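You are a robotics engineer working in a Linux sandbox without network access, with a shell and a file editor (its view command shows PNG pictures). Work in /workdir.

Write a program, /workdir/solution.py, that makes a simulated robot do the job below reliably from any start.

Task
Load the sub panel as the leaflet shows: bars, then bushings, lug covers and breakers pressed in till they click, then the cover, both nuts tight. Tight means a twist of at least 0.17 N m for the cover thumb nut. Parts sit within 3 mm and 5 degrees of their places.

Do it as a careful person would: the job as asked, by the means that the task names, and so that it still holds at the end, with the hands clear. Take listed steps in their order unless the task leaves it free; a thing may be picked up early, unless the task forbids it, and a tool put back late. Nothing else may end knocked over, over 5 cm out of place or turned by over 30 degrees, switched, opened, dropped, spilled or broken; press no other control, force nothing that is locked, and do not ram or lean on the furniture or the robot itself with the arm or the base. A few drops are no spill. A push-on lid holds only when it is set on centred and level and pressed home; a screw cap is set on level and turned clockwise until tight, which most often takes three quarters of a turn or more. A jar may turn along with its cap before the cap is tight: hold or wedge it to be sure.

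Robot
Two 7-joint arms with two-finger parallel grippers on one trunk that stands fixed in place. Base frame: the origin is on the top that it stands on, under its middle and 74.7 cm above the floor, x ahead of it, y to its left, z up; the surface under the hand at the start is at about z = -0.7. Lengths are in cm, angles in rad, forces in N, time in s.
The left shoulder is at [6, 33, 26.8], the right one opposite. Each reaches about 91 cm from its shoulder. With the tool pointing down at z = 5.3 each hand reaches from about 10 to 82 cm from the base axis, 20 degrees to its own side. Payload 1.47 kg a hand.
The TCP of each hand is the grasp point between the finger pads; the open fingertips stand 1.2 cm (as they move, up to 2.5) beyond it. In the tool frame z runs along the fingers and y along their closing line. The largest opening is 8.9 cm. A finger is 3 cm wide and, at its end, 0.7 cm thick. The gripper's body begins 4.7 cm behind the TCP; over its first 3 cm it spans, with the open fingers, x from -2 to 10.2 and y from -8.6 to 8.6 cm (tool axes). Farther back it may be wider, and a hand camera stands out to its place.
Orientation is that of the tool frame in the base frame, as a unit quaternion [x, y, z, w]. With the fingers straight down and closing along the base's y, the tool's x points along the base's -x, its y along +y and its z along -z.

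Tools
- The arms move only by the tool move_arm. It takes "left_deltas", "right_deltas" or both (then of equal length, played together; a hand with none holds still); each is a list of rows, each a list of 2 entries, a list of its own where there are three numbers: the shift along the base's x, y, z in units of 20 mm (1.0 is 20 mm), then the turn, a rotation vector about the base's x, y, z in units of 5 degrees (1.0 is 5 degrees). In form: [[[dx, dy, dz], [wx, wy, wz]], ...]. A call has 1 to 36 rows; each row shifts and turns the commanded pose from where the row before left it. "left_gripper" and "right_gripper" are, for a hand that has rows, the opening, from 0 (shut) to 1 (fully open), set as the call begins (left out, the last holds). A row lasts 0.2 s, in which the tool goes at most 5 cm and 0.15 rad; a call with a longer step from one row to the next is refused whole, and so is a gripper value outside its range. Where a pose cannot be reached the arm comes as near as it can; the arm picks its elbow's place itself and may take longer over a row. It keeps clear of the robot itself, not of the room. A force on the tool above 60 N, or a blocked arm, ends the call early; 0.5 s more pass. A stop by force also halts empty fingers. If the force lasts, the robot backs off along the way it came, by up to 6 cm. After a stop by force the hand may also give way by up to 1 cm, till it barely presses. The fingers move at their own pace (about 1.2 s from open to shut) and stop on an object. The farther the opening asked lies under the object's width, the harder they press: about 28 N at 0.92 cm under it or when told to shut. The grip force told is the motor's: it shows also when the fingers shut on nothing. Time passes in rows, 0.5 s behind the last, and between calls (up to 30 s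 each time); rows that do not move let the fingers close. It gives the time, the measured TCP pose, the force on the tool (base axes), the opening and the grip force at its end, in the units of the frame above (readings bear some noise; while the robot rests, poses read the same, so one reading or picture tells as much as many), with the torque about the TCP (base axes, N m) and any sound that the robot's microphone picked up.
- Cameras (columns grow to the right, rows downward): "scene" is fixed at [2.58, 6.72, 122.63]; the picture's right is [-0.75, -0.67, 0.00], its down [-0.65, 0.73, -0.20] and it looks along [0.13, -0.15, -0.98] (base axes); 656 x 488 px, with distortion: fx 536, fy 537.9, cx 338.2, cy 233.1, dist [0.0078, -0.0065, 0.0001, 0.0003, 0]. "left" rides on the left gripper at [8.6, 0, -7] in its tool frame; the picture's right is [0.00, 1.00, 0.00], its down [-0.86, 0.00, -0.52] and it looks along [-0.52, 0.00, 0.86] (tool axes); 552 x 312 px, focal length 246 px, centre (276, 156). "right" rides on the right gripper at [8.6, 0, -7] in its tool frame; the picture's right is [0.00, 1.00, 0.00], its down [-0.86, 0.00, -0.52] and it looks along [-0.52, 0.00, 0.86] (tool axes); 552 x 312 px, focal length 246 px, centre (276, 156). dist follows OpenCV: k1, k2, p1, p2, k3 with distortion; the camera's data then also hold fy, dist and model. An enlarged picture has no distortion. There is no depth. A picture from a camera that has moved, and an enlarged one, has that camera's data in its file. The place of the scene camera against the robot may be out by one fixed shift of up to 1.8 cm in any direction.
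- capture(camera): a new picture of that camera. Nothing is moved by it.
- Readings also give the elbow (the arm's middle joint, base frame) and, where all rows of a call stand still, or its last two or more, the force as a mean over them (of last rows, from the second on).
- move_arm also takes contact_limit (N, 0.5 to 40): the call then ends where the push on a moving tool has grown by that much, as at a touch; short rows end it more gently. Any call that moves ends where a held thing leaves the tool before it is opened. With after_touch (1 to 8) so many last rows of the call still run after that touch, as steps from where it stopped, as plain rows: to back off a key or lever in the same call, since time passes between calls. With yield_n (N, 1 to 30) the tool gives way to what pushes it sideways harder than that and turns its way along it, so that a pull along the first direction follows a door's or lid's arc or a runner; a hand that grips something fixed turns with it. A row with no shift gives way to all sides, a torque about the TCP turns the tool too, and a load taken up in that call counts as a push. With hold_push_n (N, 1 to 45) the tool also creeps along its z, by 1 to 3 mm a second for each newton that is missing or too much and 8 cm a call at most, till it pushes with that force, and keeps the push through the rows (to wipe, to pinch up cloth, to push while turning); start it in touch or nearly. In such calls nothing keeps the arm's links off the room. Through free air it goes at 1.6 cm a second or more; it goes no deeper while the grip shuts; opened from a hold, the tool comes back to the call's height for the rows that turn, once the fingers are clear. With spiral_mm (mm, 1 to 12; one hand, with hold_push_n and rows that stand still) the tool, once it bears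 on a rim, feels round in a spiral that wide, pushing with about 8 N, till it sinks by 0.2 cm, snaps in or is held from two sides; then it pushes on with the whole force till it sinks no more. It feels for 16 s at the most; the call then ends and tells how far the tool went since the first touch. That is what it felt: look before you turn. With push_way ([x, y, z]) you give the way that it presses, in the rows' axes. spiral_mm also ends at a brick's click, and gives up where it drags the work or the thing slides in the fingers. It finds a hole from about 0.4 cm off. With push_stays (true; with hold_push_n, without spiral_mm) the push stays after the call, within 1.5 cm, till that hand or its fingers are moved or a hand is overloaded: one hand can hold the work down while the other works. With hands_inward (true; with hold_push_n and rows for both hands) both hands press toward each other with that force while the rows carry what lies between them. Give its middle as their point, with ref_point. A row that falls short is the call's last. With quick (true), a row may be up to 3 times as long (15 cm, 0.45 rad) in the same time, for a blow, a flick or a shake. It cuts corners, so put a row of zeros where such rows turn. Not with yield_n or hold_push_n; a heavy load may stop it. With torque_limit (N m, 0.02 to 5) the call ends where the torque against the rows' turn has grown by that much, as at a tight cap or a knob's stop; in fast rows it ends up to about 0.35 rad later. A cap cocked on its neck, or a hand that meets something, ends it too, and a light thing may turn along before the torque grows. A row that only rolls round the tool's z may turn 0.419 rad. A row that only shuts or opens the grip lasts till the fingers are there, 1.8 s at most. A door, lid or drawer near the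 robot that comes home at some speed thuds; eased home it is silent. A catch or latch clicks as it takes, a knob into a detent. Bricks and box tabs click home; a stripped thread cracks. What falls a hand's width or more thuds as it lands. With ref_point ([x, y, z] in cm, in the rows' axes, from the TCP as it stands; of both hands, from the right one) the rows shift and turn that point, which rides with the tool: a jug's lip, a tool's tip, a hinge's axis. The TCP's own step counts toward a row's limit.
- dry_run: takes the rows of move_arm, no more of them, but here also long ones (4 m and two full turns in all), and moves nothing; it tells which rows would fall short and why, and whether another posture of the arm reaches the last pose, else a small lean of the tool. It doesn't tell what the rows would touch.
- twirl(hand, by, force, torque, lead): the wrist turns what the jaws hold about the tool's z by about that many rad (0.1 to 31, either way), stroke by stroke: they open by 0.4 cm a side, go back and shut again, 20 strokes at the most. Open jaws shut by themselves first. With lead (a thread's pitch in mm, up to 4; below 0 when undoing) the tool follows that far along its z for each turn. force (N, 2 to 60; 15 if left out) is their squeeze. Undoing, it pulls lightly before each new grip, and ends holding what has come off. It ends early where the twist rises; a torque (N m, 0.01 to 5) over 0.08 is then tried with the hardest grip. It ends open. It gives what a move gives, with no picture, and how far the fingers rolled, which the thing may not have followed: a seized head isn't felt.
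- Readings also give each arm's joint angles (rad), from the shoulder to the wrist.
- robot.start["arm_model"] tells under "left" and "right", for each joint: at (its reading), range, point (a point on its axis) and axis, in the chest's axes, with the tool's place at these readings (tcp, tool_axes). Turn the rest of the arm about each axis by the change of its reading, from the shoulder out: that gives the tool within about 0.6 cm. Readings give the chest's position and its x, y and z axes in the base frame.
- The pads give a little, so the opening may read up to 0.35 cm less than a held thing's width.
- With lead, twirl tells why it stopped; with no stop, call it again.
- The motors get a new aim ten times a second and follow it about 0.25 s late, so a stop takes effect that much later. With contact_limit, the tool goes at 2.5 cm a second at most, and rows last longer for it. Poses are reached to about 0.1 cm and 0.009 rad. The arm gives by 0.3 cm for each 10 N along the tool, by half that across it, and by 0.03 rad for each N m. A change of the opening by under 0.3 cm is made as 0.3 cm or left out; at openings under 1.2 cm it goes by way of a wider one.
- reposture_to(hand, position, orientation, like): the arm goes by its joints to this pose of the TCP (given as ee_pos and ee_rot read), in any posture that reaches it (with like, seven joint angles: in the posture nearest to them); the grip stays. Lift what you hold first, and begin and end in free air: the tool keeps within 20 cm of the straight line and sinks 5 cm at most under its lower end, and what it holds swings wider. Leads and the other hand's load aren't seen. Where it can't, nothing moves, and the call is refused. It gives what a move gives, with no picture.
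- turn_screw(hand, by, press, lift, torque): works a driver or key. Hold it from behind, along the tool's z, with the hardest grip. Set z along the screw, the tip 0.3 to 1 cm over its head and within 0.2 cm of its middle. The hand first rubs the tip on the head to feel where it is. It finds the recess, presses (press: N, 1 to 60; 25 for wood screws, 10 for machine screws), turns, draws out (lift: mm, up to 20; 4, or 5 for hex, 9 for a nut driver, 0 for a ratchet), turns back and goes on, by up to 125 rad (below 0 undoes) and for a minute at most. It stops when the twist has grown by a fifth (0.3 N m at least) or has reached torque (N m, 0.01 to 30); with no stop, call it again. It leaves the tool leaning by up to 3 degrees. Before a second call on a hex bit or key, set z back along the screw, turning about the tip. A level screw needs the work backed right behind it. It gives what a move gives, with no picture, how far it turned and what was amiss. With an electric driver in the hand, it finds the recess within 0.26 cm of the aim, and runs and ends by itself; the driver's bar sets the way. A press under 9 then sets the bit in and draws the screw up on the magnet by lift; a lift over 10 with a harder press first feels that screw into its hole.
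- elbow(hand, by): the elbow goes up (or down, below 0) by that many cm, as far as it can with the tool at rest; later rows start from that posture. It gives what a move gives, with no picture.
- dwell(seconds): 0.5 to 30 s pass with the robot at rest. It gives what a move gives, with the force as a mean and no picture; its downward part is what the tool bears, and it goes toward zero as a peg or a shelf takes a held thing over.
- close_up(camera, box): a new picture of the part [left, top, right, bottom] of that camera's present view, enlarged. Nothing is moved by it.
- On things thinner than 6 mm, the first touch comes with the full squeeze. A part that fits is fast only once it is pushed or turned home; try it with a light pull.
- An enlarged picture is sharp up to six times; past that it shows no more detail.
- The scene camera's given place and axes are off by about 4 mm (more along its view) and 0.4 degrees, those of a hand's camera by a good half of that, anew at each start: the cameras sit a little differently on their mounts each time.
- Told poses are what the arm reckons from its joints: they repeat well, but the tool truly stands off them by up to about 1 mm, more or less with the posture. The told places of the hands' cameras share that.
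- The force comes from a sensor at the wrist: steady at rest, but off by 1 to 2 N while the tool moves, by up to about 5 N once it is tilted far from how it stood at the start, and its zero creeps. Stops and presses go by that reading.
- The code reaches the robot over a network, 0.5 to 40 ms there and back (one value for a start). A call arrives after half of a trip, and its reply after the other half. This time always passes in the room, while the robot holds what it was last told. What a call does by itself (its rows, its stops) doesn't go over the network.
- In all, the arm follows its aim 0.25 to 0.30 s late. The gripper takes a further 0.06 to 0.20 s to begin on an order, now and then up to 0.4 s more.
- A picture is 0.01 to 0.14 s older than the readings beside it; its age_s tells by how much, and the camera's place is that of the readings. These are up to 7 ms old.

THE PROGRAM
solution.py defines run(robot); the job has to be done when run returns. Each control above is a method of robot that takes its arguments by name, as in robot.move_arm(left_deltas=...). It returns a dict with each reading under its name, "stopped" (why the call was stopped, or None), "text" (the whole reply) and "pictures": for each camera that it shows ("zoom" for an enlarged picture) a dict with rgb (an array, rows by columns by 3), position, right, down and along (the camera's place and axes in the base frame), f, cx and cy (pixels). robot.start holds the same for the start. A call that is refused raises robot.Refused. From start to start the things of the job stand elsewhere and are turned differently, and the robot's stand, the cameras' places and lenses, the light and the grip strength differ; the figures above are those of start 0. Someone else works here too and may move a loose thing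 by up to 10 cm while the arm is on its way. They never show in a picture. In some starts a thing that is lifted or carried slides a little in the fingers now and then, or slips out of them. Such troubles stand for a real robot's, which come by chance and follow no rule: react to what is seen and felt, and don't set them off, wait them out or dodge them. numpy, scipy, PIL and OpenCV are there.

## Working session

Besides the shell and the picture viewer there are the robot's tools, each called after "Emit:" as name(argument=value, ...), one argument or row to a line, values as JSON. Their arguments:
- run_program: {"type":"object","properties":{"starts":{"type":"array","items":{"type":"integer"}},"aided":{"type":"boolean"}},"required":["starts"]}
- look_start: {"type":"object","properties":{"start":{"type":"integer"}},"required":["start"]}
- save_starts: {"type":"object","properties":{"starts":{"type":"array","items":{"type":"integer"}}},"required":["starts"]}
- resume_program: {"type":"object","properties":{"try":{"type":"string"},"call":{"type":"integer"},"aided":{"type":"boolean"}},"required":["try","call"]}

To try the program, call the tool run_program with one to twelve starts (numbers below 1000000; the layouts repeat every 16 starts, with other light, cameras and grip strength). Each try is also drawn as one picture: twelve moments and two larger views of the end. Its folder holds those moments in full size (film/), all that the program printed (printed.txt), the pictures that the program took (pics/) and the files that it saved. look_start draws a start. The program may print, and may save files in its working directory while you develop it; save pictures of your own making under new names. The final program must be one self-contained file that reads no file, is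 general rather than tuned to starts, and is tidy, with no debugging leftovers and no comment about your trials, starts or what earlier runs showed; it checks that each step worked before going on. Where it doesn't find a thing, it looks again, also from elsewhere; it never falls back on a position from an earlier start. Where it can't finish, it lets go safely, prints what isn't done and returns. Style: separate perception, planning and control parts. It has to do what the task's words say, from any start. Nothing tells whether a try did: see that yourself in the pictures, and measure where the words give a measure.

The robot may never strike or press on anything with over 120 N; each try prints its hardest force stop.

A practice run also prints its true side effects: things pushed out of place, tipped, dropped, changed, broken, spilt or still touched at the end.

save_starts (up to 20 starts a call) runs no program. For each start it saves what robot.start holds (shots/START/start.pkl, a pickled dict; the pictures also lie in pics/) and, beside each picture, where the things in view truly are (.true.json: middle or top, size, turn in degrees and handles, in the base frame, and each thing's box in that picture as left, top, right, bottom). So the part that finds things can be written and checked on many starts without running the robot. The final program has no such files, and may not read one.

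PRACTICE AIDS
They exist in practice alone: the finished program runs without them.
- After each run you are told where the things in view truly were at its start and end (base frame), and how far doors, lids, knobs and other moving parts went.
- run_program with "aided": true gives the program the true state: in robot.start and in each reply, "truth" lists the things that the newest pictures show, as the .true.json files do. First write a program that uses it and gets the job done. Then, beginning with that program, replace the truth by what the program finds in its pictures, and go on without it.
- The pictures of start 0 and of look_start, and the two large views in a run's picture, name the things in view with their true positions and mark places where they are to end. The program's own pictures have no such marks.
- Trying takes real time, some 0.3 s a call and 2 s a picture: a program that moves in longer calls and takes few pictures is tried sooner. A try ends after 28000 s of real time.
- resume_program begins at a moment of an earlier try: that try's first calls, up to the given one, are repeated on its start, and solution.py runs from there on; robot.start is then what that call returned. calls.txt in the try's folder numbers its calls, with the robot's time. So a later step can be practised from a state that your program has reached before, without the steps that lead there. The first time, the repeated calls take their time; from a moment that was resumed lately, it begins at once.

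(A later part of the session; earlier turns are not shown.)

```bash
cd /workdir; cat src/c1_vision.py src/c2_table.py
```

```text
# =============================================================================
# Perception: pictures, and models fitted to their edges
# =============================================================================

class Lens:
    """What is learnt of one camera: how it sits on its hand, and how it shows colours."""

    def __init__(self):
        self.fix = np.eye(4)
        self.table, self.grey = np.array([-0.15, -0.25]), np.zeros(2)

    @property
    def contrast(self):
        return length(self.table - self.grey)

    def learn_colours(self, views):
        """Most of what shows over the work area is either green table or grey."""
        area = np.stack(np.meshgrid(np.arange(15, 60), np.arange(-50, 50), 0), -1).reshape(-1, 3)
        colours = np.concatenate([v.colours(area[v.sees(area)]) for v in views
                                  if v.lens is self and v.sees(area).any()])
        tints = tint(colours[(colours.max(1) > 40) & (colours.max(1) < 240)])
        is_table = tints.sum(1) < np.percentile(tints.sum(1), 60)
        for _ in range(5):
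            self.table, self.grey = (np.median(tints[k], axis=0) for k in (is_table, ~is_table))
            is_table = length(tints - self.table) < length(tints - self.grey)


class View:
    """A picture from a hand's camera, and where it was taken from."""

    def __init__(self, shot, lens, tool, opening, posture=None):
        self.rgb, self.lens, self.tool, self.posture = shot["rgb"], lens, tool, posture
        self.told = shift(*shot["position"])
        axes = np.transpose([shot["right"], shot["down"], shot["along"]])
        self.told[:3, :3] = Rotation.from_matrix(axes).as_matrix()
        self.focal, self.centre = shot["f"], np.array([shot["cx"], shot["cy"]]) - 0.5
        self.fingers = fingers_shape(opening).grown(0.15).at(tool)

    @property
    def camera(self):
        return self.told @ self.lens.fix

    @property
    def eye(self):
        return self.camera[:3, 3]

    @cached_property
    def smooth(self):
        return cv2.GaussianBlur(self.rgb.astype(np.float32), (0, 0), 0.8)

    @cached_property
    def grain(self):
        """The slope that a faint edge has to beat."""
        return 2.5 * float(np.median(length(self.smooth[::3, 2:] - self.smooth[::3, :-2]))) + 2

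    @cached_property
    def edge_field(self):
        """For each pixel the direction across its edge, as a vector of twice the angle."""
        dx, dy = (cv2.Sobel(self.smooth, -1, *order) / 4 for order in ((1, 0), (0, 1)))
        xx, yy, xy = ((a * b).sum(2) for a, b in ((dx, dx), (dy, dy), (dx, dy)))
        return np.dstack([xx - yy, 2 * xy]) / (xx + yy + 2 * self.grain ** 2)[..., None]

    def blurred_edges(self, width):
        return cv2.GaussianBlur(self.edge_field, (0, 0), width) * max(1, 0.8 * width)

    def project(self, points):
        camera = self.camera
        local = (points - camera[:3, 3]) @ camera[:3, :3]
        return self.centre + self.focal * local[..., :2] / np.maximum(local[..., 2:], 1e-3)

    def rays(self, pixels):
        local = (pixels - self.centre) / self.focal
        return np.concatenate([local, np.ones_like(local[..., :1])], -1) @ self.camera[:3, :3].T

    def on_level(self, pixels, height):
        """The points at that height which the pixels show."""
        rays = self.rays(pixels)
        return self.eye + rays * (height - self.eye[2]) / np.minimum(rays[..., 2:], -1e-3)

    def scale(self, point):
        """Pixels to the cm at a point."""
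        return self.focal / max(1.0, (point - self.eye) @ self.camera[:3, 2])

    def frames(self, pixels, border=3):
        return ((pixels > border) & (pixels < np.array(self.rgb.shape[1::-1]) - border - 1)).all(-1)

    def sees(self, points, blockers=Shape()):
        seen = self.frames(self.project(points))
        seen[seen] = ~(self.fingers + blockers).hides(self.eye, points[seen])
        return seen

    def colours(self, points):
        return sample(self.rgb, self.project(points)[None])[0].astype(float)

    def covered(self, shape):
        """A mask of the pixels that the solids cover."""
        mask, camera = np.zeros(self.rgb.shape[:2], np.uint8), self.camera
        for k, half in enumerate(shape.halves):
            points = shape[k].skin(max(half.min(), half.max() / 4))
            points = points[(points - camera[:3, 3]) @ camera[:3, 2] > 2]
            if len(points):
                cv2.fillConvexPoly(mask, cv2.convexHull(np.int32(self.project(points))), 1)
        return mask.astype(bool)

    @cached_property
    def bare_colour(self):
        """The colour of the bare table here, or None if too little of it shows."""
        colours = self.smooth[::3, ::3].reshape(-1, 3)
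        bare = length(tint(colours) - self.lens.table) < 0.3 * self.lens.contrast
        return np.median(colours[bare], axis=0) if bare.mean() > 0.03 else None

    @cached_property
    def clutter(self):
        """0 where the picture shows bare table, 1 where it shows anything else."""
        if self.bare_colour is None:
            return np.ones(self.rgb.shape[:2], np.float32)
        off = length(tint(self.smooth) - tint(self.bare_colour)) / self.lens.contrast
        dark = 1 - 2 * self.smooth[..., 1] / self.bare_colour[1]
        robot = self.covered(self.fingers + MAST + COLUMNS)
        return np.maximum.reduce([2.5 * off - 0.6, 3 * dark - 0.7, robot]).clip(0, 1).astype("f4")

    def likeness(self, points, paint):
        """From 0 to 1, how much each point looks like the paint."""
        hue, saturation, lightness = PAINTS[paint]
        colours = self.colours(points)
        balanced = np.float32(colours / np.exp(np.insert(self.lens.grey, 1, 0)))
        hues, saturations, _ = cv2.cvtColor(balanced[None], cv2.COLOR_RGB2HSV)[0].T
        chroma = saturations * np.exp(1j * np.radians(hues - hue))
        off = np.hypot((chroma.real - saturation) / (0.11 + 0.12 * saturation), chroma.imag / 0.11)
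        if self.bare_colour is not None:
            light = np.log((colours.max(1) + 1) / self.bare_colour[1])
            off = np.hypot(off, (np.maximum(light, -0.8) - lightness) / 0.5)
        return np.exp(-off ** 2 / 2) * sample(self.clutter, self.project(points)[None])[0]


def tint(rgb):
    """Red and blue against green, on a scale that brightness does not change."""
    logs = np.log(rgb + 6.0)
    return logs[..., ::2] - logs[..., 1:2]


def sample(image, pixels):
    """The image between its pixels, at an array (rows, columns, 2) of places."""
    return cv2.remap(image, pixels.astype(np.float32), None, cv2.INTER_LINEAR,
                     borderMode=cv2.BORDER_REPLICATE)


def edge_normals(view, points, tangents):
    """Where edge points show in the view, and the direction across each edge."""
    pixels = view.project(points)
    along = view.project(points + 0.05 * tangents) - pixels
    along /= length(along)[..., None] + 1e-9
    return pixels, along[..., ::-1] * (1, -1)


def visible_edges(view, shape, pose, blockers, spacing):
    """Edge points and their directions, in the shape's frame, that the view shows."""
    points, tangents = shape.outline(moved(inverse(pose), view.eye[None])[0], spacing)
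    seen = view.sees(moved(pose, points), blockers)
    return points[seen], tangents[seen]


def nearest_edges(view, pixels, normals, reach):
    """How far along its normal the likeliest edge lies from each pixel, and how clear it is."""
    steps = np.arange(-int(2 * reach) - 3, int(2 * reach) + 4) / 2
    line = pixels[:, None] + steps[:, None] * normals[:, None]
    aside = normals[:, None, ::-1] * (1.5, -1.5)
    profile = sum(sample(view.smooth, line + k * aside) for k in (-1, 0, 1)) / 3
    slope = length(profile[:, 4:] - profile[:, :-4])
    before, here, after = slope[:, :-2], slope[:, 1:-1], slope[:, 2:]
    clear = np.where((here >= before) & (here > after), here ** 2 / (here ** 2 + view.grain ** 2), 0)
    best = np.argmax(clear * here ** 0.3 * np.exp(-(steps[3:-3] / reach) ** 2), axis=1)
    before, here, after, clear = (a[np.arange(len(best)), best] for a in (before, here, after, clear))
    between = 0.25 * (after - before) / np.maximum(2 * here - before - after, 1e-6)
    return steps[3:-3][best] + np.clip(between, -0.25, 0.25), clear


def edge_equations(view, pose, points, tangents, reach):
    """For each edge point: its miss in pixels, its weight, and how pose and lens move it."""
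    placed, camera = moved(pose, points), view.camera
    pixels, normals = edge_normals(view, placed, tangents @ pose[:3, :3].T)
    misses, clear = nearest_edges(view, pixels, normals, reach)
    local = (placed - camera[:3, 3]) @ camera[:3, :3]
    across = np.concatenate([normals, -(normals * local[:, :2] / local[:, 2:]).sum(1)[:, None]], 1)
    across *= view.focal / local[:, 2:]
    pull = across @ camera[:3, :3].T
    by_pose = np.concatenate([pull, np.cross(placed - pose[:3, 3], pull)], 1)
    by_lens = -np.concatenate([across, np.cross(local, across)], 1)
    return misses, clear, by_pose, by_lens


def robust_step(slopes, misses, weights, reach, drift, leeway):
    """The step that explains the misses best, where going far beyond the leeway costs."""
    step, stiffness = np.zeros(len(leeway)), 1 / np.maximum(leeway, 1e-5) ** 2
    for width in (reach, reach / 2, reach / 3):
        trust = weights / (1 + ((misses - slopes @ step) / width) ** 2) ** 2
        normal = slopes.T @ (slopes * trust[:, None]) + np.diag(stiffness)
        step = np.linalg.solve(normal, slopes.T @ (trust * misses) - stiffness * drift)
    return step


def fit(shape, pose, views, leeway, blockers=Shape(), reach=0.4, spacing=0.3, frame=SAME):
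    """Draw a pose onto the edges in the views, from up to about reach cm away.

    The leeway tells how far it may go along and about each axis of the frame.
    Gives the pose and the share of its edges that the views bear out.
    """
    prior, support, axes = pose, 0.0, np.kron(np.eye(2), frame[:3, :3])
    for stage, share in enumerate((1, 0.7, 0.5, 0.35, 0.25, 0.15, 0.1)):
        if stage in (0, 3):
            edges = [(v, *visible_edges(v, shape, pose, blockers, spacing)) for v in views]
            edges = [e for e in edges if len(e[1]) > 3]
        if not edges:
            return pose, 0.0
        scales = np.array([view.scale(pose[:3, 3]) for view, _, _ in edges])
        reaches = np.maximum(1.5, max(0.04, share * reach) * scales)
        rows = [edge_equations(v, pose, p, t, r) for (v, p, t), r in zip(edges, reaches)]
        misses, clear, slopes, _ = map(np.concatenate, zip(*rows))
        pose = nudged(pose, axes @ robust_step(slopes @ axes, misses, clear, np.mean(reaches),
                                               gap(prior, pose) @ axes, np.array(leeway, float)))
        allowed = np.repeat(np.maximum(1.3, 0.045 * scales), [len(p) for _, p, _ in edges])
        support = float(np.mean(clear * (np.abs(misses) < allowed)))
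    return pose, support


def edge_evidence(shape, poses, views, blockers=Shape(), blur=0.15, spacing=0.5):
    """How well the views bear out each edge point, at each of many poses near the first."""
    evidence = [np.zeros((len(poses), 1))]
    for view in views:
        points, tangents = visible_edges(view, shape, poses[0], blockers, spacing)
        if len(points) < 4:
            continue
        doubled = view.blurred_edges(round(max(0.6, blur * view.scale(poses[0][:3, 3])), 1))
        pixels, n = edge_normals(view, moved(poses, points),
                                 tangents @ np.swapaxes(poses[:, :3, :3], 1, 2))
        found = sample(doubled, pixels)
        evidence.append((found[..., 0] * (n[..., 0] ** 2 - n[..., 1] ** 2)
                         + found[..., 1] * 2 * n[..., 0] * n[..., 1]) * view.frames(pixels))
    return np.hstack(evidence)


def search(shape, pose, views, scatter, blockers=Shape(), blur=0.3, spacing=0.5, frame=SAME):
    """The best pose among random ones about a guess, drawn ever closer."""
    guesses, axes = pose[None], np.kron(np.eye(2), frame[:3, :3])
    for share in (1, 0.4, 0.15):
        steps = (RANDOM.uniform(-share, share, (700, 6)) * scatter) @ axes.T
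        steps[0] = 0
        poses = guesses[np.arange(len(steps)) % len(guesses)].copy()
        poses[:, :3, :3] = Rotation.from_rotvec(steps[:, 3:]).as_matrix() @ poses[:, :3, :3]
        poses[:, :3, 3] += steps[:, :3]
        scores = edge_evidence(shape, poses, views, blockers, blur * share ** 0.5, spacing).sum(1)
        guesses = poses[np.argsort(-scores)[:6]]
    return guesses[0]


def pad_edges(view):
    """The edges of the open fingers' pads that the view shows, in the tool's frame."""
    points, tangents = PADS.outline(moved(inverse(view.tool), view.eye[None])[0], 0.6)
    seen = view.frames(view.project(moved(view.tool, points))) & (points[:, 2] > -2.4)
    return points[seen], tangents[seen]


def calibrate(pose, stations):
    """Fit the panel's pose together with the way each camera sits on its hand.

    Each station holds the views from one posture, in which the arm may be a little off.
    The panel shows how a camera is turned; the open fingers beside it show where it is.
    """
    fits = [fit(PANEL, search(PANEL, pose, views, (0.8, 0.8, 0.8, 0, 0, 0.015), blur=0.4, spacing=1.2),
                views, (1, 1, 1, 0.1, 0.1, 0.1), spacing=0.8) for views in stations]
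    stations = [views for views, (_, support) in zip(stations, fits) if support > 0.5]
    if len(stations) < 4:
        raise Trouble("the panel does not show clearly")
    offsets = np.array([gap(pose, seen)[:3] for seen, support in fits if support > 0.5])
    lenses = list(dict.fromkeys(views[0].lens for views in stations))
    leeway = np.array([9, 9, 9, 0, 0, 1] + [0.3, 0.3, 0.3, 0.01, 0.01, 0.01] * len(lenses)
                      + [0.05] * offsets.size)

    def equations(view, owner, edges, reach, station=None):
        misses, clear, by_pose, by_lens = edge_equations(
            view, owner, *edges, max(1.5, reach * view.scale(owner[:3, 3])))
        slopes = ([by_pose * (station is not None)] + [by_lens * (k is view.lens) for k in lenses]
                  + [by_pose[:, :3] * (k == station) for k in range(len(stations))])
        return np.hstack(slopes), misses, clear

    for stage, reach in enumerate((0.3, 0.25, 0.4, 0.3, 0.2, 0.15, 0.1, 0.1)):
        rows = []
        for station, views in enumerate(stations):
            seen = shift(*offsets[station]) @ pose
            for view in views:
                edges, pads = visible_edges(view, PANEL, seen, Shape(), 0.6), pad_edges(view)
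                if len(edges[0]) > 3:
                    rows.append(equations(view, seen, edges, reach, station))
                if len(pads[0]) > 3 and stage > 1:
                    rows.append(equations(view, view.tool, pads, reach))
        drift = np.concatenate([np.zeros(6), *(gap(SAME, k.fix) for k in lenses), *offsets])
        step = robust_step(*map(np.concatenate, zip(*rows)), 25 * reach, drift, leeway)
        pose, offsets = nudged(pose, step[:6]), offsets + step[-offsets.size:].reshape(-1, 3)
        for lens, change in zip(lenses, step[6:-offsets.size].reshape(-1, 6)):
            lens.fix = lens.fix @ twist(change)
    return pose


# =============================================================================
# Perception: what lies where on the table
# =============================================================================

class TableMap:
    """Level slices through the room, carved out wherever a view sees bare table behind."""

    def __init__(self, views, table, area, cell):
        self.views, self.table, self.area, self.cell = views, table, area, cell
        self.low = area.poses[0, :2, 3] - area.halves[0, :2]
        self.size = tuple(np.ceil(2 * area.halves[0, :2] / cell).astype(int))
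        self.slices = {}

    def places(self, height):
        """The middles of all cells at a height over the table: (rows, columns, 3)."""
        x, y = np.meshgrid(*[self.low[k] + self.cell * np.arange(self.size[k]) for k in (0, 1)])
        return np.dstack([x, y, np.full_like(x, self.table + height)])

    def slice(self, height):
        """1 where something may be at that height over the table, 0 where nothing is."""
        height = round(height, 1)
        if height not in self.slices:
            filled = np.ones(self.size[::-1], np.float32)
            for view in self.views:
                lens = np.diag([view.focal, view.focal, 1.0])
                lens[:2, 2] = view.centre
                grid = np.diag([self.cell, self.cell, 0.0])
                grid[:, 2] = np.append(self.low, self.table + height) - view.eye
                mapping = lens @ view.camera[:3, :3].T @ grid
                seen = cv2.warpPerspective(view.clutter, mapping, self.size, borderValue=1,
                                           flags=cv2.INTER_LINEAR | cv2.WARP_INVERSE_MAP)
                depth = (mapping[2, 0] * np.arange(self.size[0]) + mapping[2, 2]
                         + mapping[2, 1] * np.arange(self.size[1])[:, None])
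                np.minimum(filled, seen, out=filled, where=depth > 0)
            self.slices[height] = filled
        return self.slices[height]

    def matches(self, shape, height, known=Shape(), count=1):
        """Scores and poses at which the shape's cut at a height suits the map, the best first.

        Cells that the known things take up speak neither for nor against it.
        """
        filled = self.slice(height).copy()
        filled[known.distance(self.places(height), 1) < 0.2] = 0.4
        section = shape.cut(height - 0.1)
        radius = length(shape.skin(1.0)[:, :2]).max()
        cells = int(radius / self.cell) + 6
        x, y = np.meshgrid(*[self.cell * np.arange(-cells, cells + 1)] * 2)
        points = np.dstack([x, y, np.full_like(x, height)])
        best, yaws, first = np.full_like(filled, -1), np.zeros_like(filled), None
        for yaw in np.linspace(0, 360, 4 * int(0.7 * radius / self.cell + 1), endpoint=False):
            away = section.at(turn("z", yaw)).distance(points) / self.cell
            inside, ring = away < -0.5, (away > 1) & (away < 4)
            if first is None:
                first = inside
            elif (first != inside).sum() < 3:
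                break
            kernel = np.float32(inside / inside.sum() - ring / ring.sum())
            scores = cv2.filter2D(filled, -1, kernel, borderType=cv2.BORDER_REPLICATE)
            yaws[scores > best] = yaw
            best = np.maximum(best, scores)
        found = []
        for _ in range(count):
            _, score, _, cell = cv2.minMaxLoc(best)
            place = self.low + self.cell * np.array(cell)
            found.append((score, shift(*place, self.table) @ turn("z", yaws[cell[::-1]])))
            cv2.circle(best, cell, int(0.6 * radius / self.cell) + 2, -1, -1)
        return found

    def boxes(self, mask, heights):
        """An upright box round each patch of a mask, the largest first."""
        contours, _ = cv2.findContours(np.uint8(mask), cv2.RETR_EXTERNAL, cv2.CHAIN_APPROX_SIMPLE)
        found = []
        for contour in sorted(contours, key=cv2.contourArea, reverse=True):
            middle, size, yaw = cv2.minAreaRect(contour)
            place = shift(*self.low + self.cell * np.array(middle), self.table) @ turn("z", yaw)
            found.append(box(*(np.array(size) + 1) * self.cell / 2, heights).at(place))
        return union(found)

    def table_top(self):
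        """A tall box over the table's top."""
        return self.boxes(ndimage.binary_opening(self.slice(0) < 0.3, iterations=3), 500)[0]

    def unexplained(self, known, top):
        """Low boxes round whatever is neither bare table nor a known thing."""
        places = self.places(0.8)
        unknown = ((self.slice(0.8) > 0.5) & (known.distance(places, 2) > 0.6)
                   & (top.distance(places) < -3) & (self.area.distance(places) < -3))
        return self.boxes(ndimage.binary_opening(unknown), (0, 1.4))


def showing(views, point, count, beyond=10):
    """The views that show a point most sharply, or miss it by few pixels."""
    return sorted((v for v in views if v.frames(v.project(point), -beyond)
                   and (point - v.eye) @ v.camera[:3, 2] > 0), key=lambda v: -v.scale(point))[:count]


def find_panel(chart):
    """The panel's pose: first from its rim, then which way round from its insides."""
    _, pose = chart.matches(BULK, RIM)[0]
    views = showing(chart.views, pose[:3, 3], 12, 40)
    found = []
    for way in (0, 180):
        guess = search(PANEL, pose @ turn("z", way), views, (1.2, 1.2, 1.2, 0, 0, 0.06),
                       blur=0.6, spacing=1.5)
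        found.append(fit(PANEL, guess, views, (1, 1, 1, 0, 0, 0.1), reach=0.6, spacing=1.0))
    pose, support = max(found, key=lambda f: f[1])
    if support < 0.25:
        raise Trouble("the panel does not show")
    return pose


def find_leaflet(chart, known):
    """The room that the leaflet takes up, from the line that it stands on."""
    score, pose = chart.matches(box((0, 10), 21.0, (0, 1)), 0.5, known)[0]
    found = [fit(LEAFLET_FACE, pose @ way, chart.views, (2, 2, 0, 0, 0, 0.1), reach=1.5, spacing=1.0)
             for way in (SAME, shift(x=10) @ turn("z", 180))]
    pose, support = max(found, key=lambda f: f[1])
    return LEAFLET.at(pose) if support > 0.25 else Shape()


def find_cover(chart, known):
    """The cover lies on a wooden rest, and may slope."""
    plate = box(15.3, 8.8, (0, 2))
    found = []
    for _, pose in chart.matches(plate, 1.6, known, 2):
        views = showing(chart.views, pose[:3, 3], 10, 250)
        pose = search(COVER.shape, raised(pose, 1.3), views, (1.5, 1.5, 1, 0.1, 0.1, 0.06),
                      blur=0.6, spacing=1.0)
        found.append(fit(COVER.shape, pose, views, (1, 1, 1, 0.1, 0.1, 0.1), reach=0.8, spacing=0.6))
    pose, support = max(found, key=lambda f: f[1])
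    return pose if support > 0.35 else None


def paint_match(kind, pose, views, blockers):
    """From 0 to 1, how well the part's colours show where they should."""
    matches = []
    for k, paint in enumerate(kind.paints):
        solid, rest = kind.shape[k].at(pose), kind.shape[np.arange(len(kind.shape.poses)) != k]
        inset = min(0.2, 0.9 * solid.halves.min())
        points = solid.grown(-inset).skin(max(0.3, solid.halves.max() / 4))
        if k == 0:
            points = points[points[:, 2] > points[:, 2].max() - 0.2] + (0, 0, inset)
        shown = [(v, points[v.sees(points, blockers + rest.at(pose))]) for v in views]
        scores = [v.likeness(seen, paint) for v, seen in shown if len(seen)]
        matches.append(np.concatenate(scores).mean() if scores else 0.3)
    return float(np.mean(matches))


def leeway_of(kind, pose):
    """How far a fit may move a lying part; only one that lies flat is sure to stay level."""
    if kind is COVER or np.abs(pose[2, :3]).max() < 0.9995:
        return np.array([1, 1, 0.5, 0.1, 0.1, 0.3])
    return np.array([1, 1, 0.1, 0, 0, 0.3])


def judge(kind, pose, views, blockers, trust=0.0):
    """Fit a lying part near a pose, and tell which of its lookalike poses it is in.

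    Trust speaks for the given one. Gives the pose, and from 0 to 1 how well its edges
    and its colours show.
    """
    leeway = leeway_of(kind, pose)
    pose, _ = fit(kind.shape, pose, views, leeway, blockers, 0.6)
    fits = [fit(kind.shape, twin, views, leeway, blockers, 0.25) for twin in kind.lookalikes(pose)]
    evidence = [edge_evidence(kind.shape, p[None], views, blockers, 0.03, 0.2) for p, _ in fits]
    colours = [paint_match(kind, p, views, blockers) for p, _ in fits]
    doubt = 4 / max(v.scale(pose[:3, 3]) for v in views)
    best = np.argmax([(e - 0.08).sum() / max(e.size for e in evidence) + c + doubt * kind.is_usual(p)
                      + trust * (e is evidence[0]) for e, c, (p, _) in zip(evidence, colours, fits)])
    return *fits[best], colours[best]


def sightings(chart, kinds, known):
    """Likely poses for parts of these kinds, which are all of one size: (score, kind, pose)."""
    found = []
    for attitude in kinds[0].rests:
        lying = kinds[0].lying(attitude)
        body = kinds[0].shape[0].at(lying)
        height = body.skin(0.5)[:, 2].max()
        if body.rounds[0] and abs(attitude[2, 2]) < 0.5:
            height *= 0.7
        for outline, spot in chart.matches(kinds[0].shape.at(lying), height, known, len(kinds) + 3):
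            if outline < 0.35:
                break
            pose = spot @ lying
            views, blockers = showing(chart.views, pose[:3, 3], 7), known.near(pose[:3, 3], 12)
            for kind in dict.fromkeys(kinds):
                if max(paint_match(kind, p, views[:4], blockers) for p in kind.lookalikes(pose)[:2]) > 0.2:
                    fitted, edges, colours = judge(kind, pose, views, blockers)
                    if edges > 0.3 and colours > 0.3:
                        found.append((outline + edges + colours + 0.3 * kind.is_usual(fitted),
                                      kind, fitted))
    return sorted(found, key=lambda f: -f[0])


def find_parts(chart, kinds, known):
    """Poses on the table for as many of the listed kinds as show: a list of (kind, pose)."""
    placed = []
    for size in sorted({kind.size for kind in kinds}, reverse=True):
        wanted = [kind for kind in kinds if kind.size == size]
        for score, kind, pose in sightings(chart, wanted, known):
            body = kind.shape[0].at(pose).grown(-0.4).skin(1.0)
            if kind in wanted and score > 1.9 and known.distance(body).min() > -0.1:
                wanted.remove(kind)
                placed.append((kind, pose))
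                known = known + kind.shape.at(pose)
    return placed


def recognise(kind, pose, view, blockers):
    """The kind and pose of the part that should lie close to a pose."""
    guess = search(kind.shape, pose, [view], (1.5, 1.5, 0, 0, 0, 2 / length(kind.corners).max()),
                   blockers, 0.2, 0.3)
    trust = 0.1 if pose[2, 2] > 0.9 else 1
    stayed, strayed = (judge(kind, p, [view], blockers, trust) for p in (pose, guess))
    seen, edges, _ = strayed if sum(strayed[1:]) > sum(stayed[1:]) + 0.1 else stayed
    colours = {rival: paint_match(rival, seen, [view], blockers) - 0.2 * (rival is not kind)
               for rival in KINDS if rival.size == kind.size}
    if edges < 0.4 or edges + max(colours.values()) < 0.65:
        raise Lost(f"the {kind.name} is not where it was")
    return max(colours, key=colours.get), kind.nearest_spin(seen, pose)


def pinpoint(kind, pose, views, blockers):
    """The exact pose of a lying part; it takes more than one view to tell its height."""
    leeway = np.append((1, 1, len(views) > 1), leeway_of(kind, pose)[3:] / 3)
    return kind.nearest_spin(fit(kind.shape, pose, views, leeway, blockers, 0.25, 0.2)[0], pose)


def shows_at(kind, pose, view, blockers):
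    """Whether the view shows a part at that pose."""
    seen, support = fit(kind.shape, pose, [view], (0.1, 0.1, 0.02, 0, 0, 0), blockers, 0.25, 0.2)
    return support > 0.3 and length(gap(pose, seen)) < 0.25


def find_in_hand(kind, pose, view, blockers):
    """The pose of a held part, which may have slid and turned between the pads, and its support.

    One view tells little of depth and pitch, so the fits are kept close to their guesses.
    """
    slew = 0.03 * (kind.folds in (1, 2))
    droop = 0.3 if kind is COVER else slew
    pivot = view.tool @ shift(z=1.2)
    shape = kind.shape.at(inverse(pivot) @ pose)
    guesses = [search(shape, pivot, [view], (x, y, z, droop, pitch, slew), blockers, 0.08, 0.2, view.tool)
               for x, y, z, pitch in ((0, 0, 0, 0), (0.1, 0.1, 1.0, 0), (0.8, 0.1, 1.0, 0.3))]
    fits = [fit(shape, guess, [view], (0.008, 0.008, 0.008, slew, 0.003 * (kind is COVER), slew), blockers,
                0.15, 0.15, view.tool) for guess in guesses]
    seen, support = fits[np.argmax(np.subtract([support for _, support in fits], (0, 0.12, 0.2)))]
    return seen @ inverse(pivot) @ pose, support
```

```bash
cd /workdir; cat src/c9_scene.py src/d_motion.py
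```

```text
# =============================================================================
# Perception: what is known of the work
# =============================================================================

@dataclass(eq=False)
class Part:
    kind: Kind
    pose: np.ndarray
    seated: bool = False

    @property
    def shape(self):
        return self.kind.shape.at(self.pose)

    @property
    def middle(self):
        return (self.pose @ self.kind.middle)[:3, 3]


@dataclass
class Scene:
    """The table with all that is known to be on it."""

    table: float = -0.6
    top: Shape = None
    panel: np.ndarray = None
    fixtures: Shape = field(default_factory=Shape)
    rest: Shape = field(default_factory=Shape)      # whatever the cover lay on
    strays: Shape = field(default_factory=Shape)    # things seen, but not known for what they are
    parts: list = field(default_factory=list)

    def things(self, but=None):
        """All that stands on the table and is known for what it is, except one part."""
        shapes = [MAST, PLATES, self.fixtures] + [p.shape for p in self.parts if p is not but]
        if self.panel is not None:
            shapes.append((CASE + INSIDE + BATTENS).at(self.panel))
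        return union(shapes)

    def around(self, part):
        """What may hide a part from a camera close to it."""
        return self.things(part).near(part.middle, 20)

    def footprints(self):
        """What is known to hide the table."""
        return self.things() + COLUMNS + BULK.at(self.panel)

    def obstacles(self, but=None):
        return self.things(but) + self.rest + self.strays

    def room(self, but=None, headroom=0.0):
        """The obstacles together with the table top and the wall behind it."""
        return (self.obstacles(but) + box(200, 200, (-50, self.table + headroom))
                + box((75, 200), 200, (0, 200)))

    def is_over_panel(self, point):
        return BULK.cut(FLOOR).at(self.panel).distance(point) < 0

    def ground(self, kind, pose):
        """The table's height by a part; one that lies on it shows that best."""
        lowest = moved(pose, kind.corners)[:, 2].min()
        return lowest if lowest < self.table + 0.3 else self.table

    def settled(self, kind, pose):
        """The pose of a part that has come straight down on the table from a pose."""
        return raised(pose, self.table - moved(pose, kind.corners)[:, 2].min())

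    def loaded_panel(self):
        """The panel with its seated parts, in its own frame."""
        return PANEL + union(p.shape for p in self.parts if p.seated).at(inverse(self.panel))

    def missing(self):
        kinds = [seat.kind for seat in SEATS]
        for part in self.parts:
            kinds.remove(part.kind)
        return kinds

    def loose(self, kind):
        return [p for p in self.parts if p.kind is kind and not p.seated]

    def correct(self, part, kind, pose):
        """Note where a part lies. If it was mistaken for another, so was that one for it."""
        part.pose = pose
        if kind in self.missing():
            part.kind = kind
        elif self.loose(kind):
            self.loose(kind)[0].kind, part.kind = part.kind, kind

    def is_there(self, part, views):
        """Whether the views still show a part where it was, or do not show that place."""
        views = showing(views, part.middle, 7, 250 if part.kind is COVER else 10)
        blockers = self.things(part).near(part.middle, 12)
        return not views or min(judge(part.kind, part.pose, views, blockers, 1)[1:]) > 0.3

    def review(self, views, area):
        """Bring what is known of an area of the table up to date."""
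        self.parts[:] = [p for p in self.parts if p.seated or area.distance(p.middle) > -3
                         or self.is_there(p, views)]
        if COVER in self.missing():
            cover = find_cover(TableMap(views, self.table, area.grown(20), 0.5), self.footprints())
            self.parts += [] if cover is None else [Part(COVER, cover)]
        chart = TableMap(views, self.table, area, 0.25)
        wanted = [kind for kind in self.missing() if kind is not COVER]
        self.parts += [Part(*found) for found in find_parts(chart, wanted, self.footprints())]
        self.strays = (chart.unexplained(self.footprints(), self.top)
                       + self.strays[area.distance(self.strays.poses[:, :3, 3]) > -3])
        for cover in self.loose(COVER):
            self.rest = box(14, 7.5, (-3, -0.1)).at(cover.pose)


# =============================================================================
# Planning: the arms' postures and paths
# =============================================================================

SWEEP = np.array([1, 1, 1, 1, 0.6, 1, 0.4])     # how much each joint's motion counts
PARKED = np.array([-2.7, 0.1, 0, 1.2, 0, 1.85, -0.8])   # turned away from the table


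class Chain:
    """Kinematics and outline of one arm; every method takes stacks of postures."""

    def __init__(self, start, name):
        model = start["arm_model"][name]
        chest = shift(*start["chest position"])
        chest[:3, :3] = np.transpose(start["chest axes"])
        self.points = moved(chest, np.array(model["point"], float))
        self.axes = np.array(model["axis"]) @ chest[:3, :3].T
        self.axes /= length(self.axes)[:, None]
        self.limits = np.array(model["range"], float)
        self.shoulder = self.points[0].copy()
        self.side = np.sign(self.shoulder[1])
        tool = shift(*model["tcp"])
        tool[:3, :3] = Rotation.from_matrix(np.transpose(model["tool_axes"])).as_matrix()
        undo = self.frames(-np.array([model["at"]]), reverse=True)[0]
        self.straight_tool = undo[7] @ chest @ tool
        self.points = np.array([moved(undo[k], self.points[k:k + 1])[0] for k in range(7)])
        self.axes = np.array([undo[k, :3, :3] @ self.axes[k] for k in range(7)])
        self._fill_with_balls()

    def _fill_with_balls(self):
        balls = []
        for link, a, b, radius in LINKS:
            for share in np.linspace(0, 1, int(length(np.subtract(b, a)) / 3.5) + 2):
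                centre = np.add(a, share * np.subtract(b, a)) * (1, -self.side, 1)
                balls.append((link, *(centre + self.shoulder), radius))
        hand = ([(0, y, z, 4.0) for y in (-2, 2) for z in (-7.5, -12.5)]
                + [(0, y, -6, 2.2) for y in (-6.5, 6.5)] + [(0, y, -1, 2.6) for y in (-4, 0, 4)]
                + [(-4.5, 0, -9.8, 2.6), (9.2, 0, -8.2, 2.2), (5.5, 0, -10.2, 1.6)])
        for *centre, radius in hand:
            balls.append((7, *moved(self.straight_tool, np.array([centre]))[0], radius))
        balls = np.array(balls)
        self.links, self.centres, self.radii = balls[:, 0].astype(int), balls[:, 1:4], balls[:, 4]
        a, b = self.links[:, None], self.links[None, :]
        self.pairs = np.nonzero(((a <= 1) & (b >= 4)) | ((a <= 3) & (b >= 6))
                                | ((a == 2) & (b == 5)) | ((a == 4) & (b == 7)))
        self.spacings = (self.radii[:, None] + self.radii + 1.8 * ((a <= 2) & (b < 7)))[self.pairs]

    def frames(self, postures, reverse=False):
        """How each link has moved from its place in the straight arm: (n, 8, 4, 4)."""
        frames = np.tile(np.eye(4), (len(postures), 8, 1, 1))
        for k, (axis, point) in enumerate(zip(self.axes, self.points)):
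            cross = np.cross(np.eye(3), axis)
            angle = postures[:, k, None, None]
            step = frames[:, 7].copy()
            step[:, :3, :3] += np.sin(angle) * cross + (1 - np.cos(angle)) * (cross @ cross)
            step[:, :3, 3] = point - step[:, :3, :3] @ point
            if reverse:
                step = frames[:, k] @ step @ inverse(frames[:, k])
            frames[:, k + 1] = step @ frames[:, k] if reverse else frames[:, k] @ step
        return frames

    def tool(self, postures):
        return self.frames(postures)[:, 7] @ self.straight_tool

    def jacobian(self, frames):
        """Tool motion for each joint, with 20 cm counted like one radian."""
        axes = np.einsum("nkij,kj->nki", frames[:, :7, :3, :3], self.axes)
        points = np.einsum("nkij,kj->nki", frames[:, :7, :3, :3], self.points)
        tcp = (frames[:, 7] @ self.straight_tool)[:, None, :3, 3]
        arms = tcp - points - frames[:, :7, :3, 3]
        return np.concatenate([np.cross(axes, arms) / 20, axes], 2).transpose(0, 2, 1)

    def follow(self, postures, poses, steps=5, frozen=()):
        """The postures that least joint motion leads to, and whether they reach the poses."""
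        postures = postures.copy()
        for step in range(steps + 1):
            frames = self.frames(postures)
            error = gap(frames[:, 7] @ self.straight_tool, poses) / (20, 20, 20, 1, 1, 1)
            if step == steps:
                break
            jacobian = self.jacobian(frames)
            jacobian[:, :, list(frozen)] = 0
            damping = (1e-4 + 0.05 * (error ** 2).sum(1))[:, None, None] * np.eye(6)
            back = jacobian.transpose(0, 2, 1)
            change = back @ np.linalg.solve(jacobian @ back + damping, error[..., None])
            postures += change[..., 0]
        return postures, length(error) < 2e-3

    def postures_for(self, poses):
        """Postures that reach the poses, and the number of the pose that each reaches."""
        swings = np.array([0, -0.5, 0.5, -1.0, 1.0, -1.6, 0, -0.9, 0.9])
        flips = np.array([0, 0, 0, 0, 0, 0, 1, 1, 1])
        owner = np.repeat(np.arange(len(poses)), len(swings))
        swings, flips = np.tile(swings, len(poses)), np.tile(flips, len(poses))
        wrist = poses[owner, :3, 3] - 25 * poses[owner, :3, 2] - self.shoulder
        reach = np.clip(length(wrist), 20, 62)
        seeds = np.zeros((len(owner), 7))
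        seeds[:, 0] = -self.side * np.arctan2(wrist[:, 1], wrist[:, 0]) - swings
        seeds[:, 1] = np.interp(reach, (20, 40, 62), (-0.6, 0.1, 1.0))
        seeds[:, 2] = swings
        seeds[:, 3] = np.interp(reach, (20, 40, 62), (2.6, 1.9, 0.8))
        seeds[:, 4] = np.pi * flips
        seeds[:, 5] = np.where(flips, -0.6, 1.0)
        wanted = np.swapaxes(self.tool(seeds)[:, :3, :3], 1, 2) @ poses[owner, :3, :3]
        seeds[:, 6] = -self.side * np.arctan2(wanted[:, 1, 0] - wanted[:, 0, 1],
                                              wanted[:, 0, 0] + wanted[:, 1, 1])
        postures, good = self.follow(seeds, poses[owner], 14, frozen=[2])
        postures[:, ::2] = (postures[:, ::2] + np.pi) % (2 * np.pi) - np.pi
        good &= self.slack(postures) > 0.08
        return postures[good], owner[good]

    def slack(self, postures):
        """How far the postures stay from the nearest joint stop."""
        return np.minimum(postures - self.limits[:, 0], self.limits[:, 1] - postures).min(-1)

    def balls(self, postures):
        frames = self.frames(postures)[:, self.links]
        return np.einsum("nkij,kj->nki", frames[..., :3, :3], self.centres) + frames[..., :3, 3]

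    def self_clearance(self, balls):
        a, b = self.pairs
        balls = balls.astype(np.float32)
        return (length(balls[:, a] - balls[:, b]) - self.spacings).min(1)

    def awkwardness(self, postures):
        """Low for postures far from the stops, with the elbow up and the tool nimble."""
        frames = self.frames(postures)
        elbow = moved(frames[:, 3], self.points[3:4])[:, 0] - self.shoulder
        jacobian = self.jacobian(frames)
        nimble = np.sqrt(np.abs(np.linalg.eigvalsh(jacobian @ jacobian.transpose(0, 2, 1))[:, 0]))
        return (12 * np.maximum(0, 0.5 - self.slack(postures)) + 0.1 * (30 - elbow[:, 2])
                + 20 * np.maximum(0, 0.3 - nimble) + 0.3 * np.abs(postures[:, 2])
                + 0.2 * np.abs(postures[:, 4]))


class Space:
    """The room as one arm meets it: things to keep clear of, and the other arm."""

    def __init__(self, chain, obstacles, other_balls, other_radii):
        self.chain, self.obstacles = chain, obstacles
        self.other_balls, self.other_radii = other_balls.astype(np.float32), other_radii

    def _from_other_arm(self, points, radii):
        flat = points.reshape(-1, 3).astype(np.float32)
        square = ((flat ** 2).sum(1)[:, None] + (self.other_balls ** 2).sum(1)
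                  - 2 * flat @ self.other_balls.T)
        apart = (np.sqrt(np.maximum(square, 0)) - self.other_radii).min(1)
        return (apart.reshape(points.shape[:2]) - radii).min(1)

    def link_clearance(self, postures):
        """Room round the arm's links; the hand counts only against the robot itself."""
        chain = self.chain
        balls = chain.balls(postures)
        links = (chain.links >= 2) & (chain.links < 7)
        room = (self.obstacles.distance(balls[:, links], 12) - chain.radii[links]).min(1)
        return np.minimum.reduce([room, chain.self_clearance(balls) + 1.0,
                                  self._from_other_arm(balls, chain.radii + (chain.links < 7)) - 0.5])

    def clearance(self, postures, cargo):
        """Room round the whole arm; cargo holds points of hand and load, in the tool frame."""
        points = moved(self.chain.tool(postures), cargo)
        own = self.chain.balls(postures)[:, self.chain.links <= 4]
        tips = points[:, ::7]
        apart = length(tips[:, :, None] - own[:, None]) - self.chain.radii[self.chain.links <= 4]
        return np.minimum.reduce([self.link_clearance(postures), apart.min((1, 2)),
                                  self.obstacles.distance(points, 4).min(1),
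                                  self._from_other_arm(points, 0.0) - 1.5])

    def tracks(self, paths, near=None):
        """Ways to lead the tool along paths of poses (n, steps, 4, 4), the best first.

        Each is (cost, number of the path, postures along it).
        """
        postures, owner = self.chain.postures_for(paths[:, -1])
        if not len(owner):
            return []
        track = [postures]
        good = np.ones(len(owner), bool)
        for step in range(paths.shape[1] - 2, -1, -1):
            postures, reached = self.chain.follow(postures, paths[owner, step])
            good &= reached & (self.chain.slack(postures) > 0.08)
            track.insert(0, postures)
        track, owner = np.stack(track, 1)[good], owner[good]
        if not len(owner):
            return []
        flat = track.reshape(-1, 7)
        room = self.link_clearance(flat).reshape(len(owner), -1).min(1)
        cost = (self.chain.awkwardness(flat).reshape(len(owner), -1).max(1)
                + 0.6 * np.maximum(0, 4.5 - room))
        if near is not None:
            cost += 0.3 * length(track[:, 0] - near)
        return [(cost[k], owner[k], track[k]) for k in np.argsort(cost) if room[k] > 1.0]

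    def _stepping_stones(self, start, goal, cargo, margin, scatter):
        between = start + np.linspace(0, 1, 5)[:, None] * (goal - start)
        stones = []
        for height in (5, 12, 22):
            poses = shift(z=height) @ self.chain.tool(between)
            postures, reached = self.chain.follow(between, poses, 10)
            stones.append(postures[reached])
        for bend in (0.9, 1.5):
            aloft = between * (1, 0, 0, 0, 1, 1, 1) + (0, 0, 0, bend, 0, 0, 0)
            stones += [aloft[::2], aloft[::4] * (0, 1, 1, 1, 1, 1, 1)]
        stones = np.concatenate(stones + [between])
        extra = stones[RANDOM.integers(len(stones), size=120)] + RANDOM.normal(0, scatter, (120, 7))
        stones = np.concatenate([stones, extra])
        stones = stones[self.chain.slack(stones) > 0.08]
        return stones[self.clearance(stones, cargo) > margin][:70]

    def route(self, start, goal, cargo, margin=2.5):
        """Postures to pass on a clear way from start to goal, the goal included."""
        ends = self.clearance(np.array([start, goal]), cargo)

        def is_clear(a, b):
            count = int(np.abs(b - a).max() / 0.05) + 2
            line = a + np.linspace(0, 1, count)[:, None] * (b - a)
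            tcp = self.chain.tool(np.concatenate([line, [start, goal]]))[:, :3, 3]
            need = np.minimum(margin, np.min([ends[k] - 0.3 + 0.1 * length(tcp[:-2] - tcp[k - 2])
                                              for k in (0, 1)], axis=0))
            return bool((self.clearance(line, cargo) > need).all())

        if is_clear(start, goal):
            return [goal]
        for scatter in (0.3, 0.6, 0.9):
            nodes = [start, goal, *self._stepping_stones(start, goal, cargo, margin, scatter)]
            queue, done, checks = [(0.0, 0.0, [0])], set(), 0
            while queue and checks < 250:
                _, spent, path = heapq.heappop(queue)
                if path[-1] in done:
                    continue
                checks += 1
                if len(path) > 1 and not is_clear(nodes[path[-2]], nodes[path[-1]]):
                    continue
                if path[-1] == 1:
                    return [nodes[k] for k in path[1:]]
                done.add(path[-1])
                for k in set(range(len(nodes))) - done:
                    cost = spent + 0.3 + length(nodes[k] - nodes[path[-1]])
                    guess = cost + 1.5 * length(nodes[k] - goal) + 0.3 * (k != 1)
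                    heapq.heappush(queue, (guess, cost, path + [k]))
        raise NoWay("no clear way for the arm")


def looking(eye, target, rolls=range(0, 360, 30)):
    """Tool poses whose camera stands at the eye and looks at the target."""
    along = np.subtract(target, eye) / length(np.subtract(target, eye))
    right = np.cross((1, 0, 0), along)
    camera = shift(*eye)
    camera[:3, :3] = np.transpose([right, np.cross(along, right), along * length(right)])
    camera[:3, :3] /= length(right)
    return np.array([camera @ turn("z", roll) @ inverse(CAMERA) for roll in rolls])
```

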